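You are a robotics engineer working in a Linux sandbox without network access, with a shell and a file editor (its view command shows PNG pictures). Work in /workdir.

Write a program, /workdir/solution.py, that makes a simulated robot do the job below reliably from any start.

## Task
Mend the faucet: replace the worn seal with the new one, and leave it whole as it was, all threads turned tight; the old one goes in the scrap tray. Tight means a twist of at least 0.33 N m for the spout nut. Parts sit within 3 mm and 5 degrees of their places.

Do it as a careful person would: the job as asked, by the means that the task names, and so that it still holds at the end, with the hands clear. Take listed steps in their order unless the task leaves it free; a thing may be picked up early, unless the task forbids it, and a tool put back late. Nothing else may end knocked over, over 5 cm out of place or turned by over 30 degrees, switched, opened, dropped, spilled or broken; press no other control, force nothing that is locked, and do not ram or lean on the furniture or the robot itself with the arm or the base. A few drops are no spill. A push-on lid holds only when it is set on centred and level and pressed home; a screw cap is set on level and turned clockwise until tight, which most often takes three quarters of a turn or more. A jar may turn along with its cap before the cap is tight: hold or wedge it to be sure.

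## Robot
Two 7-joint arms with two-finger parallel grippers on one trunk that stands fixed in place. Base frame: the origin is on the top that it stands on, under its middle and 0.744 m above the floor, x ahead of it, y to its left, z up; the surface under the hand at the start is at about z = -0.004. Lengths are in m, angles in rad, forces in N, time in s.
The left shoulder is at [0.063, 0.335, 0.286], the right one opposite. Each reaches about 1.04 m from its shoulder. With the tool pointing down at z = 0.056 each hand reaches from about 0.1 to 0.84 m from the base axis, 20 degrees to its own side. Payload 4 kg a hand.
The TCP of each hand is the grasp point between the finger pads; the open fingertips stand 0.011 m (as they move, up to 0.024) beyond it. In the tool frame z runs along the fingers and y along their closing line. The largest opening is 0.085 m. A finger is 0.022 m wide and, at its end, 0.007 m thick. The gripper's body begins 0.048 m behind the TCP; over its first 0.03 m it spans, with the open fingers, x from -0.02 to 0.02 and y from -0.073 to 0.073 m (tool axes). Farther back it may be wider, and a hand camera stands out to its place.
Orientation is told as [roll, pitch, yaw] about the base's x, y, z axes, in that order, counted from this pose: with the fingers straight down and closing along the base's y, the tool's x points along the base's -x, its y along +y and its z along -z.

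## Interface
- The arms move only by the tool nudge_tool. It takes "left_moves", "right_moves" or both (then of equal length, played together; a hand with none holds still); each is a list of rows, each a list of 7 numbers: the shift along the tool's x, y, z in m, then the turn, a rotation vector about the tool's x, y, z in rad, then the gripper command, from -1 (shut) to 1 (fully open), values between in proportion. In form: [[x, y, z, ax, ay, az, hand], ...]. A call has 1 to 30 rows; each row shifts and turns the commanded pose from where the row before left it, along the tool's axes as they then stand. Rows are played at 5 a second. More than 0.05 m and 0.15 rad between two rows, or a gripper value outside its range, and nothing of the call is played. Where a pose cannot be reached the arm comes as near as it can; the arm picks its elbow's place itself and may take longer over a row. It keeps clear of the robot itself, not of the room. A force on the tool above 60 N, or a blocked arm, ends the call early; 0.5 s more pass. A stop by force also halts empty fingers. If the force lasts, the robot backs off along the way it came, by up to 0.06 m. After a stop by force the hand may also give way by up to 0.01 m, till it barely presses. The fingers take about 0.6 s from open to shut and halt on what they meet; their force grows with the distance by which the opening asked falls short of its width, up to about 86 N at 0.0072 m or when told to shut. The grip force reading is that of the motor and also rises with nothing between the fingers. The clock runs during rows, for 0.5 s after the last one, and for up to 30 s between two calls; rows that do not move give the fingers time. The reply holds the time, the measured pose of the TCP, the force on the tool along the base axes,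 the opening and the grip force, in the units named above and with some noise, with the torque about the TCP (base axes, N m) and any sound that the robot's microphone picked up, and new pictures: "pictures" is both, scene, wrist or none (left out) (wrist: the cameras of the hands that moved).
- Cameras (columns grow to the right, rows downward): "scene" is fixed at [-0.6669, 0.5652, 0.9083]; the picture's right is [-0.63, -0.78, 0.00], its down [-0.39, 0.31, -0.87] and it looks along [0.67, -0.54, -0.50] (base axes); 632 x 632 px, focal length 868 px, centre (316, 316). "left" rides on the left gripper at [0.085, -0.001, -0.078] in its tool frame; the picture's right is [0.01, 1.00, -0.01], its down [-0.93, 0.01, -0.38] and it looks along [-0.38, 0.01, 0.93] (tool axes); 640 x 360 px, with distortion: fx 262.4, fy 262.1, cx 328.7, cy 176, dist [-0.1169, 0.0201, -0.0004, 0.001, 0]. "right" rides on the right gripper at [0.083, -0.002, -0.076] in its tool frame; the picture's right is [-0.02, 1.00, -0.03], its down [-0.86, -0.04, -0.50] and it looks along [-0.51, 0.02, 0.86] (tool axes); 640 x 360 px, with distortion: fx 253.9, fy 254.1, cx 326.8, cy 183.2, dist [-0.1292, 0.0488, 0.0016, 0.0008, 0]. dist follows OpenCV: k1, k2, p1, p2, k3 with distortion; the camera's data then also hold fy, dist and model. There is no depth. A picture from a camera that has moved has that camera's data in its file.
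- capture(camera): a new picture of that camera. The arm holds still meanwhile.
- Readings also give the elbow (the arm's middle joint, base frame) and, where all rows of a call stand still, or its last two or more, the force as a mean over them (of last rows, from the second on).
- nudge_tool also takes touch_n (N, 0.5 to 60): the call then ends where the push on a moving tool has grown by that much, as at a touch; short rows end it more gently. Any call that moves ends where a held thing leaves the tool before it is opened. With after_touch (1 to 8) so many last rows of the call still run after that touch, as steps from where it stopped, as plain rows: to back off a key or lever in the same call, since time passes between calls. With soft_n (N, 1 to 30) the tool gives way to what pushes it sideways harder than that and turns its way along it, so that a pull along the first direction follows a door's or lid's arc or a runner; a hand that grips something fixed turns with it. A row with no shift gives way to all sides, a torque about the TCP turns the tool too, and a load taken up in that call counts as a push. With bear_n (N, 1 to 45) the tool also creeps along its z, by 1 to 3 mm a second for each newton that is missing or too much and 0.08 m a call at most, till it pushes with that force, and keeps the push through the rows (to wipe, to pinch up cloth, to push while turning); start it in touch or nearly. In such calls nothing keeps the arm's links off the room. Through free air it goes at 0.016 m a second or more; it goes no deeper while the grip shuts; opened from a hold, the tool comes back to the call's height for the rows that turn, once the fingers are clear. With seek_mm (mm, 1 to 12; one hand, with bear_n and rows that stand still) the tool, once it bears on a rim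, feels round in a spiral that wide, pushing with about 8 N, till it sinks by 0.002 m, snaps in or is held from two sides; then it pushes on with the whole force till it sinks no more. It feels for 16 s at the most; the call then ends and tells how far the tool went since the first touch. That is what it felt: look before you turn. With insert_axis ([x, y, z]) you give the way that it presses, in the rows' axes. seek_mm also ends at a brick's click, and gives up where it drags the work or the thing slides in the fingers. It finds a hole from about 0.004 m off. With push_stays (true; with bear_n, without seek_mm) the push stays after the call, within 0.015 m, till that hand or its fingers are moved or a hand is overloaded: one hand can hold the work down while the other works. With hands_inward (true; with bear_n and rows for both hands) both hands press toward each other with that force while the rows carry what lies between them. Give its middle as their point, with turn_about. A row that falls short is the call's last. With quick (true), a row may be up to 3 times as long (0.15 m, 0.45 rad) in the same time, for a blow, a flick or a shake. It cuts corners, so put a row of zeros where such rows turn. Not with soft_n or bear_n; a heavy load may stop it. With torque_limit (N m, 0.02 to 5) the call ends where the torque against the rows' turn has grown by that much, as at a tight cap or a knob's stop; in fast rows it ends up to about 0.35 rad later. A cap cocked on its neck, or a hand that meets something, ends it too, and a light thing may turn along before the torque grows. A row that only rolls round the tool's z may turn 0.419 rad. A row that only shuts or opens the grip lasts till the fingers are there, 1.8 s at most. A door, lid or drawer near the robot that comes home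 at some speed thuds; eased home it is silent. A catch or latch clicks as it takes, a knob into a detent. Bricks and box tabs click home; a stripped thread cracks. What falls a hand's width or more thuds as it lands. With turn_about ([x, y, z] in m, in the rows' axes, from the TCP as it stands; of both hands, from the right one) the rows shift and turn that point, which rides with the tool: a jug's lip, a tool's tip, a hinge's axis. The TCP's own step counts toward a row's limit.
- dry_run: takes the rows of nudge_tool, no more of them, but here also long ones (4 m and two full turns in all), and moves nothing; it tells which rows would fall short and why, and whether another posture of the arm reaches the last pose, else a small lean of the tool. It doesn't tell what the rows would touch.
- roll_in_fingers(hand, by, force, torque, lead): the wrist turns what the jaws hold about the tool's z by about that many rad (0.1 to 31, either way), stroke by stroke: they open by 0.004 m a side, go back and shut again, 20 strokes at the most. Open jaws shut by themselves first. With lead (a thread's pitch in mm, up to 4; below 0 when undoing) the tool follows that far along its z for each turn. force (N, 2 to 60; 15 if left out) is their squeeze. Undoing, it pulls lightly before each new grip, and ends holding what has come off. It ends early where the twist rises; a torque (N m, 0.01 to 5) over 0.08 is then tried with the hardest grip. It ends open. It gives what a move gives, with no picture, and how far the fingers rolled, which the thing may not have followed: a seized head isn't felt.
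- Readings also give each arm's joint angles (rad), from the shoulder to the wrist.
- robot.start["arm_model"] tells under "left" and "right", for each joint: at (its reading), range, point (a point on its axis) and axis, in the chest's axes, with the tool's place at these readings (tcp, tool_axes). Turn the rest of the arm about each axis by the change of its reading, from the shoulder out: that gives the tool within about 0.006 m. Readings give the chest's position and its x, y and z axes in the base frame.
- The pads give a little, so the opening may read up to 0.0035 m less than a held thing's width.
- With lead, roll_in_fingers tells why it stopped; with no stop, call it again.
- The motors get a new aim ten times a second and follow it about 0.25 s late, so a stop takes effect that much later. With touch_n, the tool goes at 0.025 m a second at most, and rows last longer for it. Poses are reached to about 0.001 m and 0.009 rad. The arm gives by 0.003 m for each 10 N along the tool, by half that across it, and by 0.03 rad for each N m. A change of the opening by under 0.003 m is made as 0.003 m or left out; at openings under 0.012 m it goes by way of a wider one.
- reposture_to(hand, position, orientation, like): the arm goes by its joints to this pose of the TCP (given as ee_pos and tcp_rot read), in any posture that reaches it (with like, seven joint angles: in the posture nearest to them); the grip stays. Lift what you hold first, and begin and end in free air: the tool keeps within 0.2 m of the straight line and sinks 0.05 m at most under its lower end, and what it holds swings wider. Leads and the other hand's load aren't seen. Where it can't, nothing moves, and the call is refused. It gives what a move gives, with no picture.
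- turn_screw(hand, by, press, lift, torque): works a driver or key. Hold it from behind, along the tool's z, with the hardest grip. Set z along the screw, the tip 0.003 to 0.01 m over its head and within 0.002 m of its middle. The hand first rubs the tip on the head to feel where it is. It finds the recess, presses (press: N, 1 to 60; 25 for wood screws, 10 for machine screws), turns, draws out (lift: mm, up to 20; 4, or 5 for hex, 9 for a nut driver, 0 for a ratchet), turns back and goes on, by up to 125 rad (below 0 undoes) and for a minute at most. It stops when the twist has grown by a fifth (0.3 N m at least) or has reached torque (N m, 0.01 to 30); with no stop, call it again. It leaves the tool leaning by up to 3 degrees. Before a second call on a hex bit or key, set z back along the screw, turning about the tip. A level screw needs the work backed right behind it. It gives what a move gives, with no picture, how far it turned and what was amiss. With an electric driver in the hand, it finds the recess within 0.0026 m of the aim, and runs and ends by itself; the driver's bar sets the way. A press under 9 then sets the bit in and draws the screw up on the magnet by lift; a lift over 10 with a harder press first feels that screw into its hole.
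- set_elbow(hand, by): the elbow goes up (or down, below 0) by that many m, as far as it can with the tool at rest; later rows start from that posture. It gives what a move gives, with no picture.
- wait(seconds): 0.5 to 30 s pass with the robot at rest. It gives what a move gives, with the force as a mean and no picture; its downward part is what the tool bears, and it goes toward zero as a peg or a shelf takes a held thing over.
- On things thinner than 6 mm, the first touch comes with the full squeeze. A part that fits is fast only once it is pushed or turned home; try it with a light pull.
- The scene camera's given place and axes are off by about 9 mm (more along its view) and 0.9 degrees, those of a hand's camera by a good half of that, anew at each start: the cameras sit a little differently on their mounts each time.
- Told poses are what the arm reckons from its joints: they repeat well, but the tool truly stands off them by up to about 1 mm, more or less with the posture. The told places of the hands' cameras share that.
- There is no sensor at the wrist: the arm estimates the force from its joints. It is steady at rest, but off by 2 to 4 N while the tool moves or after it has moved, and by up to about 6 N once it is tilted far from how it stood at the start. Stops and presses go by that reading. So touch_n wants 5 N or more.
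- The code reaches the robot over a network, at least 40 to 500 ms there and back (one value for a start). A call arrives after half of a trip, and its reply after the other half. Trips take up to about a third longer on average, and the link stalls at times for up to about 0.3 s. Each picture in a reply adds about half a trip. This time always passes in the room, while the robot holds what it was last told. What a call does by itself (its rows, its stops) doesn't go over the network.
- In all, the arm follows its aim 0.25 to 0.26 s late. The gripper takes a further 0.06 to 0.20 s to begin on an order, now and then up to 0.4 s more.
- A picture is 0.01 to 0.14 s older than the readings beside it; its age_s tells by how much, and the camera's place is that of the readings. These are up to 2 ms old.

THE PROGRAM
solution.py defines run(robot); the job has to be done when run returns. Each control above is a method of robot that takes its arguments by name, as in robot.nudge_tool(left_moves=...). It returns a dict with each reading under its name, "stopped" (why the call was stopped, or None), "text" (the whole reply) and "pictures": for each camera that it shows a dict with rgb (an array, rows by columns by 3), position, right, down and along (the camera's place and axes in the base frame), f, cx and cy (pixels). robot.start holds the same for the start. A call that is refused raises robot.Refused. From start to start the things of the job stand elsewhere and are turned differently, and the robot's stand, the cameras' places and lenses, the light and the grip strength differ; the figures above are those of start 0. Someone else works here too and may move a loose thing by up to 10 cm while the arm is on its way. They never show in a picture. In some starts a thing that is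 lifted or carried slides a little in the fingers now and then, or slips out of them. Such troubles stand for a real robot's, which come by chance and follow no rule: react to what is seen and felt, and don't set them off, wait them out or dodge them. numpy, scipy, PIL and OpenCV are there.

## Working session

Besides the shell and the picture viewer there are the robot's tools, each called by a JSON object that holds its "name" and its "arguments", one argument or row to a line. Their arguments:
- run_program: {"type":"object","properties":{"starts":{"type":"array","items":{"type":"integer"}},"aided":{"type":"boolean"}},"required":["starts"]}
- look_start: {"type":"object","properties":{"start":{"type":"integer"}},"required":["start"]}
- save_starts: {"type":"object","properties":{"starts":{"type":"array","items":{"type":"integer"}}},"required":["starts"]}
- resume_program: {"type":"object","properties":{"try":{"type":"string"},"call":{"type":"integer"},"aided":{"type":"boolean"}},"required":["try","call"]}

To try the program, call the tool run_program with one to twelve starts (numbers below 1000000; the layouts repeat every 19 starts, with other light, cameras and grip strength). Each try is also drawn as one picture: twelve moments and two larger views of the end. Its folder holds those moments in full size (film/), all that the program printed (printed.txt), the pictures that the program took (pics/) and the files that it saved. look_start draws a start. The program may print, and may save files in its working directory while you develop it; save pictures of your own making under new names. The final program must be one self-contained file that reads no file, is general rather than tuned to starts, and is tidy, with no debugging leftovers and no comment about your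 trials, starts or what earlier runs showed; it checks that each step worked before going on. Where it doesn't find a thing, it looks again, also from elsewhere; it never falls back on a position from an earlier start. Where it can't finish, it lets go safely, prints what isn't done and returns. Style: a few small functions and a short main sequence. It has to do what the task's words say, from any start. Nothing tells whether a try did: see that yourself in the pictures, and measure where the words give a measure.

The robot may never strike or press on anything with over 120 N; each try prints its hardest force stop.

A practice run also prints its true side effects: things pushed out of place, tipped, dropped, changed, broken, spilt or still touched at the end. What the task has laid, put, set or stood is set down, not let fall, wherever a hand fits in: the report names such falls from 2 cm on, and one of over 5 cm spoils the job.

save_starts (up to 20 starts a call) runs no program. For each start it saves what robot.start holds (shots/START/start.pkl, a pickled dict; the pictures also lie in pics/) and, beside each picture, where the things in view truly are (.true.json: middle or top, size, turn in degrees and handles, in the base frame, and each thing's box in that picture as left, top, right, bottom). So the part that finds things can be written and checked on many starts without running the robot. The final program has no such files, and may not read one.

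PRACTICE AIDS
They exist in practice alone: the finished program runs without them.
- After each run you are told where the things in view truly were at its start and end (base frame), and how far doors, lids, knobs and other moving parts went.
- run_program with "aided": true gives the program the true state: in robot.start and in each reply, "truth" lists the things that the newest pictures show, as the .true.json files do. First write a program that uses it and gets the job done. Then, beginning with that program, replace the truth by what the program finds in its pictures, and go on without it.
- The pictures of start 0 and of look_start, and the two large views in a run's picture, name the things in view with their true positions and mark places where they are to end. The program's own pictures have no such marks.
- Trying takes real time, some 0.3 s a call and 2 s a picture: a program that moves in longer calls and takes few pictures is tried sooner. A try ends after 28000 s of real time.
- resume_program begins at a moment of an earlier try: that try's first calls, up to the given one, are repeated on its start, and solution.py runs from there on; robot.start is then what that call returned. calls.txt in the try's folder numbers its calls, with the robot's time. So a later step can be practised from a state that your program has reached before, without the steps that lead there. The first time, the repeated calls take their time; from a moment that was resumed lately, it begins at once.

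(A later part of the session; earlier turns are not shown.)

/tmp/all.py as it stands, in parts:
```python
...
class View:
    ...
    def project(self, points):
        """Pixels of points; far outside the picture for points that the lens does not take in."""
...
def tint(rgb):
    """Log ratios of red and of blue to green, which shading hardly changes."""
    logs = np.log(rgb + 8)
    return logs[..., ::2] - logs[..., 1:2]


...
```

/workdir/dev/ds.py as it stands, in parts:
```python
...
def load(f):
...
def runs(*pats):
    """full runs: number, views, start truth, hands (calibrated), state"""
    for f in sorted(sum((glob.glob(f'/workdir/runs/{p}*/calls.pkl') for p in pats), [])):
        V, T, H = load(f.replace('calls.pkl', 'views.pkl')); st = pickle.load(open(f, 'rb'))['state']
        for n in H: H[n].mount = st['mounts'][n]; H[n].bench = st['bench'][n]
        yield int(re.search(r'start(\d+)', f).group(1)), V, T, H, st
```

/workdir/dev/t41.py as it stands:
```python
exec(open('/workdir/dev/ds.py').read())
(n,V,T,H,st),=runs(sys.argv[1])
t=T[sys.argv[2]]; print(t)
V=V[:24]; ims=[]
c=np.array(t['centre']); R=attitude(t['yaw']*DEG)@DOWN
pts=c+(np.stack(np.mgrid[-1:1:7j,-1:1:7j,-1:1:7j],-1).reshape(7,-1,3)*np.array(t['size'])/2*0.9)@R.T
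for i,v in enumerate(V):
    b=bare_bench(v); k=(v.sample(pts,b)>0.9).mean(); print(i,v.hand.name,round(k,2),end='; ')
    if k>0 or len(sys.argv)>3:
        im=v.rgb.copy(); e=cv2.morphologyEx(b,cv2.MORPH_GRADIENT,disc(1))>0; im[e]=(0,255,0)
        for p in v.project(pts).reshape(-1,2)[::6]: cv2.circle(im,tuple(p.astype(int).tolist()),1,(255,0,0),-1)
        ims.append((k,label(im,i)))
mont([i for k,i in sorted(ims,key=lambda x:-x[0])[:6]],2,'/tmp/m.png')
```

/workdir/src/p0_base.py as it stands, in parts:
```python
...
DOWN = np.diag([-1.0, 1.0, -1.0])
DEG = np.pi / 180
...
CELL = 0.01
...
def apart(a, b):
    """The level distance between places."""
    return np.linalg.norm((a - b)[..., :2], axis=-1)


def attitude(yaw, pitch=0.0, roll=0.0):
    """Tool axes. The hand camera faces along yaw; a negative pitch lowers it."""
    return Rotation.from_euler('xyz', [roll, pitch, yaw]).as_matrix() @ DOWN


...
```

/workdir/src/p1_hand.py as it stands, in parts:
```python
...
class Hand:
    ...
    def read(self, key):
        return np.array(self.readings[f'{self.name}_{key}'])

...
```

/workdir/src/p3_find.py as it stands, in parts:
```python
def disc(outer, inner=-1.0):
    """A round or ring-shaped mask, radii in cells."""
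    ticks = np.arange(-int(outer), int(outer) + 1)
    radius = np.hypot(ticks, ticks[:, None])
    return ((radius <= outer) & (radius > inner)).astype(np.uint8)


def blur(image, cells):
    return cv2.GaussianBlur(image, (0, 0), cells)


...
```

View /tmp/m.png

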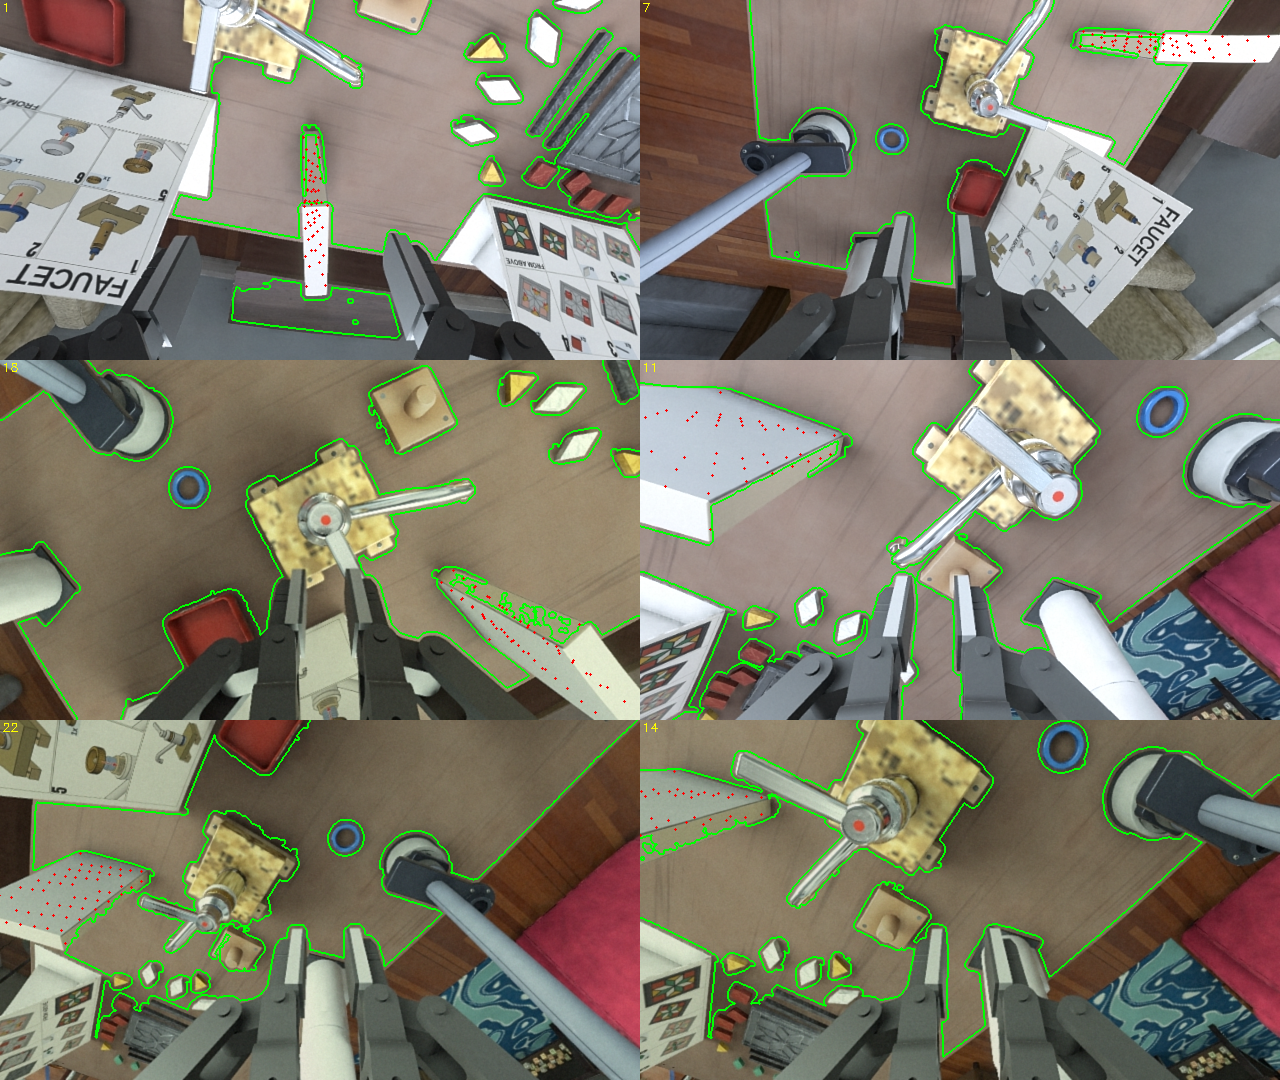

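```bash
cd /workdir && cat > dev/t42.py <<'P'
exec(open('/workdir/dev/ds.py').read())
def bare(view,op=0,tt=0.1,ev=0.2,tg=9):
    smooth = blur(view.rgb, 1.2)
    light = np.log((smooth[..., 1] + 8) / (view.hand.bench[1] + 8))
    alike = (np.linalg.norm(tint(smooth) - tint(view.hand.bench), axis=-1) < tt) & (np.abs(light + 0.1) < 0.7)
    even = cv2.morphologyEx(light, cv2.MORPH_GRADIENT, disc(2)) < ev
    _, labels, stats, _ = cv2.connectedComponentsWithStats(cv2.erode((alike & even).astype(np.uint8), disc(1.5+op)))
    return cv2.dilate(((labels > 0) & (stats[labels, cv2.CC_STAT_AREA] > 5000-400*op)).astype(np.float32),disc(op))
cells = np.stack(np.mgrid[-0.1:0.9:CELL, -0.7:0.7:CELL, 0:0.305:CELL], -1)
out=[]
for n,V,T,H,st in runs('04[1235]','049','053'):
    if st['foot'] is None: continue
    V=V[:24]; px=[v.project(cells.reshape(len(cells),-1,3)).astype(np.float32) for v in V]
    def samp(p,b): return cv2.remap(b,p,None,cv2.INTER_LINEAR,borderValue=[np.nan]*4).reshape(cells.shape[:3])
    res={}
    for name,kw in dict(old={},op2=dict(op=2),op4=dict(op=4),op6=dict(op=6)).items():
        S=[samp(p,bare(v,**kw)) for v,p in zip(V,px)]
        cnt=sum((s>0.9).astype(np.uint8) for s in S)
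        for nm,bulk in ((name,cnt<1),)+((('two',cnt<2),) if name=='old' else ()):
            for level in range(1, bulk.shape[2]):
                below = bulk[..., level - 1]
                bulk[..., level] &= below if level % 2 else ndimage.binary_dilation(below)
            sp=ndimage.distance_transform_edt(~bulk)*CELL; worst=(0,'')
            for k,t in T.items():
                if 'centre' not in t or t['size'][2]<0.07 or k in('leaflet','spout') or not(0<t['centre'][0]<0.75 and abs(t['centre'][1])<0.6): continue
                f=0.95 if k.startswith(('book','box')) else 0.4
                pts=np.array(t['centre'])+(np.stack(np.mgrid[-f:f:5j,-f:f:5j,-.9:.9:5j],-1).reshape(-1,3)*np.array(t['size'])/2)@(attitude(t['yaw']*DEG)@DOWN).T
                worst=max(worst,(round(ndimage.map_coordinates(sp,((pts-cells[0,0,0])/CELL).T,order=1,mode='nearest').max()*1e3),k))
            near=apart(cells,st['foot'])<0.35
            res[nm]=worst,(sp[near]>0.06).mean()
    out.append((n,res))
for nm in out[0][1]:
    R=sorted(((r[nm][0][0],n,r[nm][0][1][:12]) for n,r in out),reverse=True); F=np.array([r[nm][1] for n,r in out]); F0=np.array([r['old'][1] for n,r in out])
    print(nm,len(R),'>25:',sum(r[0]>25 for r in R),'free %.3f min %.3f worst ratio %.2f'%(F.mean(),F.min(),(F/F0).min()),R[:8])
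P
time python3 dev/t42.py
```

```text
old 72 >25: 3 free 0.477 min 0.371 worst ratio 1.00 [(167, 279, 'book orchard'), (151, 193, 'chickpea jar'), (27, 272, 'joist hanger'), (25, 253, 'joist hanger'), (25, 215, 'joist hanger'), (17, 261, 'tall mug'), (11, 278, 'tall mug'), (11, 259, 'tall mug')]
two 72 >25: 1 free 0.398 min 0.282 worst ratio 0.72 [(49, 193, 'chickpea jar'), (24, 279, 'book orchard'), (24, 215, 'joist hanger'), (22, 253, 'joist hanger'), (20, 272, 'joist hanger'), (11, 278, 'tall mug'), (11, 261, 'tall mug'), (11, 204, 'tall mug')]
op2 72 >25: 2 free 0.473 min 0.363 worst ratio 0.96 [(167, 279, 'book orchard'), (150, 193, 'chickpea jar'), (25, 253, 'joist hanger'), (24, 272, 'joist hanger'), (24, 215, 'joist hanger'), (13, 261, 'tall mug'), (11, 278, 'tall mug'), (11, 259, 'tall mug')]
op4 72 >25: 2 free 0.466 min 0.352 worst ratio 0.91 [(133, 193, 'chickpea jar'), (100, 279, 'book orchard'), (24, 253, 'joist hanger'), (24, 215, 'joist hanger'), (22, 272, 'joist hanger'), (11, 261, 'tall mug'), (11, 259, 'tall mug'), (11, 240, 'tall mug')]
op6 72 >25: 2 free 0.461 min 0.348 worst ratio 0.88 [(107, 193, 'chickpea jar'), (105, 279, 'book orchard'), (24, 215, 'joist hanger'), (22, 272, 'joist hanger'), (22, 253, 'joist hanger'), (11, 261, 'tall mug'), (11, 259, 'tall mug'), (11, 240, 'tall mug')]
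real	2m17.320s
user	2m21.841s
sys	0m5.389s
```

```bash
cd /workdir && python3 - <<'P'
s=open('dev/t42.py').read()
s=s.replace("dict(old={},op2=dict(op=2),op4=dict(op=4),op6=dict(op=6))","dict(old={})")
s=s.replace("((name,cnt<1),)+((('two',cnt<2),) if name=='old' else ())","('old',cnt<1),('two',cnt<2),('sup2',cnt<2),('sup3',cnt<3),('sup4',cnt<4),('col3',cnt<3),('col5',cnt<5)")
s=s.replace("""            for level in range(1, bulk.shape[2]):
                below = bulk[..., level - 1]
""","""            if nm[:3]=='col':
                pillar=np.logical_and.accumulate(bulk,2); bulk=(cnt<1)|pillar
            for level in range(1, bulk.shape[2]):
                below = bulk[..., level - 1]
""")
s=s.replace("            sp=ndimage","            if nm!='two': bulk&=cnt<1\n            sp=ndimage")
s=s.replace("runs('04[1235]','049','053')","runs('034','039','04[1235]','049','05[23]')")
open('dev/t43.py','w').write(s)
P
time python3 dev/t43.py; python3 dev/t41.py 041_start193 "chickpea jar"
```

```text
old 102 >25: 4 free 0.477 min 0.371 worst ratio 1.00 [(167, 279, 'book orchard'), (151, 193, 'chickpea jar'), (100, 117, 'chickpea jar'), (27, 272, 'joist hanger'), (25, 253, 'joist hanger'), (25, 215, 'joist hanger'), (22, 177, 'joist hanger'), (17, 261, 'tall mug')]
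two 102 >25: 2 free 0.399 min 0.278 worst ratio 0.72 [(52, 117, 'chickpea jar'), (49, 193, 'chickpea jar'), (24, 279, 'book orchard'), (24, 215, 'joist hanger'), (22, 253, 'joist hanger'), (21, 177, 'joist hanger'), (20, 272, 'joist hanger'), (11, 278, 'tall mug')]
sup2 102 >25: 3 free 0.433 min 0.314 worst ratio 0.79 [(60, 193, 'chickpea jar'), (52, 117, 'chickpea jar'), (41, 279, 'book orchard'), (24, 253, 'joist hanger'), (24, 215, 'joist hanger'), (22, 272, 'joist hanger'), (22, 177, 'joist hanger'), (14, 261, 'tall mug')]
sup3 102 >25: 3 free 0.403 min 0.276 worst ratio 0.73 [(56, 193, 'chickpea jar'), (49, 117, 'chickpea jar'), (41, 279, 'book orchard'), (24, 253, 'joist hanger'), (24, 215, 'joist hanger'), (22, 272, 'joist hanger'), (22, 177, 'joist hanger'), (12, 261, 'tall mug')]
sup4 102 >25: 3 free 0.379 min 0.254 worst ratio 0.66 [(46, 117, 'chickpea jar'), (42, 193, 'chickpea jar'), (41, 279, 'book orchard'), (24, 253, 'joist hanger'), (24, 215, 'joist hanger'), (22, 272, 'joist hanger'), (22, 177, 'joist hanger'), (12, 261, 'tall mug')]
col3 102 >25: 3 free 0.453 min 0.337 worst ratio 0.82 [(56, 193, 'chickpea jar'), (52, 117, 'chickpea jar'), (41, 279, 'book orchard'), (24, 253, 'joist hanger'), (24, 215, 'joist hanger'), (22, 272, 'joist hanger'), (22, 177, 'joist hanger'), (12, 261, 'tall mug')]
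col5 102 >25: 3 free 0.441 min 0.321 worst ratio 0.78 [(50, 117, 'chickpea jar'), (42, 193, 'chickpea jar'), (41, 279, 'book orchard'), (24, 253, 'joist hanger'), (24, 215, 'joist hanger'), (22, 272, 'joist hanger'), (22, 177, 'joist hanger'), (12, 261, 'tall mug')]
{'name': 'chickpea jar', 'centre': [0.502, -0.396, 0.069], 'size': [0.096, 0.096, 0.151], 'yaw': -146.0, 'tilt': 0, 'foot_top_z': [-0.007, 0.144]}
0 right 0.3; 1 left 0.3; 2 right 0.36; 3 left 0.0; 4 right 0.01; 5 right 0.0; 6 left 0.0; 7 left 0.0; 8 left 0.0; 9 left 0.06; 10 left 0.0; 11 left 0.0; 12 left 0.0; 13 left 0.0; 14 right 0.0; 15 right 0.0; 16 right 0.0; 17 right 0.0; 18 right 0.0; 19 right 0.0; 20 right 0.24; 21 right 0.36; 22 right 0.31; 23 right 0.0; 
real	1m51.914s
user	1m50.952s
sys	0m5.050s
```

View /tmp/m.png

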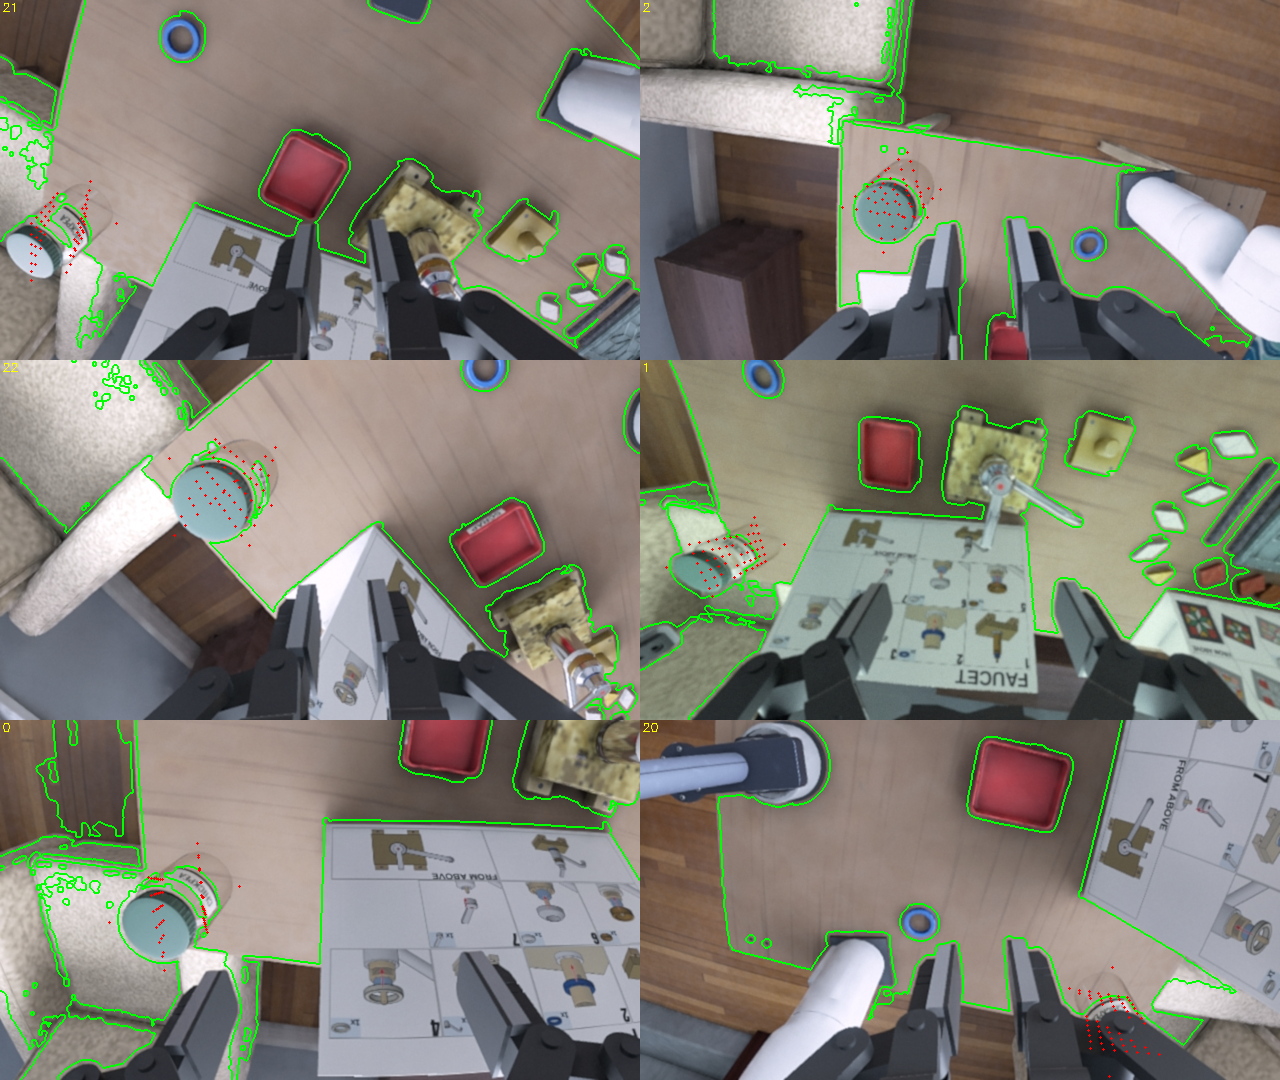

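```bash
cd /workdir; cat > dev/t44.py <<'P'
import pickle,glob,re,numpy as np
for f in sorted(glob.glob('/workdir/runs/0[345]*/calls.pkl')):
    C=pickle.load(open(f,'rb'))['calls']
    for a,c in zip(C,C[1:]):
        r=c['reply']; h=c['hand']
        if r['stopped'] and 'left the tool' in r['stopped']:
            part=c['tag'].split(':')[-1]; p=np.array(r[h+'_ee_pos'])
            d=[round(np.linalg.norm(p-t['centre'])*1e3) for t in r.get('truth') or [] if 'centre' in t and t['name']=={'worn':'worn seal','seal':'new seal','lever':'faucet lever','dome':'trim dome','nut':'spout nut','ring':'slip ring'}.get(part,part)]
            print(f.split('/')[-2],c['n'],c['tag'][-38:],'g %.1f->%.1f ff %.1f->%.1f'%(a['reply'][h+'_finger_gap']*1e3,r[h+'_finger_gap']*1e3,a['reply'][h+'_finger_force'],r[h+'_finger_force']),d,r.get('heard') or '')
P
python3 dev/t44.py
```

```text
034_start119 204 fit_spout/over_faucet/travel:spout g 17.5->0.0 ff 90.0->64.4 [393] thud
034_start123 65 pull_off/lift_off/line:lever g 30.4->8.0 ff 31.5->0.0 [208] pop
034_start124 402 press_on/sink:dome g 24.4->21.2 ff 4.1->0.5 [33] 
034_start131 64 pull_off/lift_off/line:lever g 29.5->18.7 ff 86.0->0.6 [222] pop
036_start133 155 pull_off/lift_off/line:ring g 51.2->47.5 ff 40.3->1.7 [65] 
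036_start135 126 pull_off/lift_off/line:ring g 51.5->47.1 ff 36.8->4.5 [43] 
037_start137 104 stand_up/line:lever g 29.1->10.9 ff 57.3->0.0 [62] 
037_start137 161 /over_faucet/travel/follow_route:lever g 29.4->13.1 ff 57.5->0.0 [189] thud
039_start177 416 pick_up/line:lever g 31.5->14.1 ff 59.9->0.0 [70] 
039_start179 79 pull_off/lift_off/line:dome g 47.3->27.1 ff 43.3->0.8 [35] pop
039_start180 432 pick_up/line:lever g 30.4->15.1 ff 63.6->0.1 [66] 
039_start186 66 side/descend/travel/follow_route:lever g 31.6->16.8 ff 73.2->0.1 [360] thud, thud
039_start186 122 side/descend/travel/follow_route:lever g 31.6->17.2 ff 72.8->0.1 [127] 
039_start186 522 /over_faucet/travel/follow_route:lever g 31.6->16.8 ff 72.5->0.2 [225] 
039_start186 554 nd_over/park/travel/follow_route:lever g 31.6->16.8 ff 72.6->0.1 [247] thud
039_start188 148 aside/descend/travel/follow_route:ring g 49.2->39.6 ff 35.9->0.1 [382] thud
039_start188 434 /over_faucet/travel/follow_route:lever g 29.6->7.0 ff 43.4->0.1 [417] thud, thud
041_start179 205 pick_up/grip/jaws:seal g 73.2->45.1 ff 0.1->3.6 [21] 
041_start191 65 pull_off/lift_off/line:lever g 20.9->14.8 ff 2.5->0.1 [226] 
041_start191 151 aside/descend/travel/follow_route:seal g 41.9->41.2 ff 3.9->0.0 [371] thud
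041_start200 446 fit_lever/press_on/sink:lever g 7.5->12.0 ff 4.3->0.1 [43] 
042_start201 70 side/descend/travel/follow_route:lever g 30.4->14.0 ff 58.8->0.0 [296] thud, thud
042_start201 324 to/over_faucet/travel/follow_route:nut g 46.4->38.4 ff 41.0->0.0 [177] 
042_start201 485 pick_up/line:lever g 30.4->14.4 ff 58.8->0.1 [71] 
042_start209 290 _aside/descend/travel/follow_route:nut g 48.0->38.4 ff 64.3->0.1 [368] thud
042_start213 214 scrap/descend/travel/follow_route:worn g 39.0->41.3 ff 5.8->1.4 [444] thud
042_start224 99 aside/descend/travel/follow_route:seal g 42.4->44.8 ff 5.7->0.0 [333] thud, thud
042_start224 239 scrap/sink:worn g 43.5->43.5 ff 5.9->6.2 [22] 
043_start227 83 aside/descend/travel/follow_route:dome g 44.8->24.8 ff 40.9->0.1 [365] thud
043_start232 255 ap/look_round/travel/follow_route:worn g 38.9->40.9 ff 4.5->0.4 [361] thud
043_start234 197 n/over_faucet/travel/follow_route:seal g 44.8->44.5 ff 3.4->0.2 [361] thud
043_start236 140 unscrew/lift_off/line:nut g 46.5->40.3 ff 0.0->0.0 [49] 
045_start237 71 side/descend/travel/follow_route:lever g 30.4->10.8 ff 49.7->0.0 [245] thud
045_start239 150 _aside/descend/travel/follow_route:nut g 46.4->36.3 ff 35.4->0.1 [190] 
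045_start241 194 scrap/sink:worn g 40.8->40.8 ff 5.3->6.0 [20] 
046_start244 16 line g 31.2->16.0 ff 68.3->0.2 [] pop
047_start244 53 :lever g 31.2->15.2 ff 68.9->0.0 [44] 
047_start244 54 :lever g 15.2->15.2 ff 0.0->0.1 [44] 
049_start256 72 side/descend/travel/follow_route:lever g 30.4->8.0 ff 35.1->0.0 [416] thud
049_start256 210 unscrew/lift_off/line:nut g 45.8->36.4 ff 31.4->0.0 [46] 
049_start259 201 scrap/sink:worn g 40.3->40.3 ff 4.1->5.4 [21] 
049_start261 192 scrap/descend/travel/follow_route:worn g 43.3->42.4 ff 4.9->0.2 [392] thud
051_start1017 419 pick_up/line:lever g 30.0->16.3 ff 67.7->0.1 [68] 
052_start1017 627 fit_lever/press_on/sink:lever g 8.9->8.4 ff 5.1->0.1 [42] 
053_start273 148 _aside/descend/travel/follow_route:nut g 45.8->38.1 ff 38.4->0.1 [311] thud
053_start273 242 scrap/sink:worn g 42.0->42.3 ff 5.3->6.4 [22] 
053_start273 298 o/over_faucet/travel/follow_route:ring g 50.0->43.0 ff 29.2->0.2 [297] thud
053_start274 171 d_aside/park/travel/follow_route:spout g 18.0->0.0 ff 85.2->68.7 [397] thud
053_start275 67 pull_off/lift_off/line:lever g 30.4->16.8 ff 0.0->0.0 [239] 
053_start275 244 pull_off/lift_off/line:spout g 18.2->0.0 ff 68.8->54.6 [67] 
053_start276 71 side/descend/travel/follow_route:lever g 30.0->18.0 ff 80.9->0.0 [106] 
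053_start276 273 n/over_faucet/travel/follow_route:seal g 42.0->42.0 ff 3.7->4.1 [24] 
053_start278 270 /over_faucet/travel/follow_route:spout g 17.3->0.0 ff 97.6->78.0 [210] thud
```

```bash
cd /workdir && cat > dev/t45.py <<'P'
exec(open('/workdir/dev/ds.py').read())
N=0
for f in sorted(glob.glob('/workdir/runs/0[345]*/calls.pkl')):
    D=pickle.load(open(f,'rb')); C=D['calls']; st=D['state']; out=[]; bad=False
    for c in C:
        r=c['reply']; h=c['hand']; t=[t for t in r.get('truth') or [] if t['name']=='new seal']
        if c['tag'].startswith('slip_on') and t and ('cradle' not in c['tag']) and 'travel' not in c['tag'] and 'tamp/jaws' not in c['tag']:
            d=(np.array(t[0]['centre'])-st['foot'])*1e3
            out.append('%s %.0f/%.0f/%d'%(c['tag'].split(':')[0][8:],np.hypot(*d[:2]),d[2],t[0]['tilt']))
            bad|= np.hypot(*d[:2])>2.8 or ('let_go' in c['tag'] and d[2]>80)
    N+=bool(out)
    if bad: print(f.split('/')[-2],*out,sep='; ')
print(N)
P
python3 dev/t45.py
```

```text
031_start117; line 3/173/1; sink 0/71/1; let_go/jaws 0/68/0; let_go/line 0/68/0; tamp/sink 1/68/0; tamp/line 1/68/0
034_start116; line 4/177/2; sink 1/72/7; let_go/jaws 0/69/0; let_go/line 0/69/0; tamp/sink 0/69/0; tamp/line 0/69/0
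034_start119; line 3/171/0; sink 0/124/9; sink 0/123/5; sink 1/71/1; sink 1/72/1; let_go/jaws 0/67/0; let_go/line 0/67/0; tamp/sink 0/67/0; tamp/line 0/67/0
034_start130; line 3/177/0; sink 1/68/0; let_go/jaws 1/68/0; let_go/line 1/68/0; tamp/sink 1/68/0; tamp/line 1/68/0
039_start177; line 3/180/0; sink 1/70/1; let_go/jaws 1/70/0; let_go/line 1/70/0; tamp/sink 1/70/0; tamp/line 1/70/0
039_start180; line 3/172/0; sink 1/67/2; let_go/jaws 1/67/0; let_go/line 1/67/0; tamp/sink 1/67/0; tamp/line 1/67/0
039_start185; line 3/181/0; sink 0/73/6; let_go/jaws 0/70/0; let_go/line 0/70/0; tamp/sink 0/70/0; tamp/line 0/70/0
041_start201; line 3/172/1; sink 1/67/0; let_go/jaws 1/67/0; let_go/line 1/67/0; tamp/sink 1/67/0; tamp/line 1/67/0
041_start203; line 3/173/0; sink 0/68/0; let_go/jaws 0/67/0; let_go/line 0/67/0; tamp/sink 0/67/0; tamp/line 1/67/0
041_start206; line 3/179/0; sink 2/142/6; sink 1/130/11; sink 1/130/9; sink 1/70/0; let_go/jaws 1/69/0; let_go/line 1/69/0; tamp/sink 1/69/0; tamp/line 1/69/0
042_start201; line 3/170/0; sink 1/69/5; let_go/jaws 1/66/0; let_go/line 1/66/0; tamp/sink 1/66/0; tamp/line 1/66/0
042_start224; line 4/181/180; sink 2/137/171; sink 1/74/179; sink 1/70/180; let_go/jaws 1/70/180; let_go/line 1/70/180; tamp/sink 1/70/180; tamp/line 1/70/180
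043_start210; line 3/170/0; sink 0/66/0; let_go/jaws 0/66/0; let_go/line 0/66/0; tamp/sink 0/66/0; tamp/line 0/66/0
043_start235; line 4/173/0; sink 1/69/0; let_go/jaws 1/69/0; let_go/line 1/69/0; tamp/sink 1/69/0; tamp/line 1/69/0
045_start252; line 3/171/0; sink 0/67/0; let_go/jaws 0/67/0; let_go/line 0/67/0; tamp/sink 1/67/0; tamp/line 1/67/0
049_start260; line 3/173/0; sink 0/67/0; let_go/jaws 0/67/0; let_go/line 0/67/0; tamp/sink 0/67/0; tamp/line 0/67/0
049_start262; line 3/181/0; sink 1/76/6; let_go/jaws 1/70/0; let_go/line 1/70/0; tamp/sink 1/70/0; tamp/line 1/70/0
049_start263; line 3/179/0; sink 1/70/1; let_go/jaws 1/69/0; let_go/line 1/69/0; tamp/sink 1/69/0; tamp/line 1/69/0
052_start269; line 4/172/1; sink 0/67/0; let_go/jaws 0/67/0; let_go/line 0/67/0; tamp/sink 0/67/0; tamp/line 0/67/0
052_start270; line 3/167/0; sink 1/66/0; let_go/jaws 1/66/0; let_go/line 1/66/0; tamp/sink 1/66/0; tamp/line 1/66/0
053_start273; line 3/172/2; sink 1/74/1; sink 1/69/0; let_go/jaws 1/69/0; let_go/line 1/69/0; tamp/sink 1/69/0; tamp/line 0/69/0
053_start274; line 4/175/1; sink 1/69/0; let_go/jaws 1/69/0; let_go/line 1/69/0; tamp/sink 2/69/0; tamp/line 2/69/0
053_start278; line 3/166/0; sink 1/65/0; let_go/jaws 0/65/0; let_go/line 0/65/0; tamp/sink 1/65/0; tamp/line 1/65/0
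102
```

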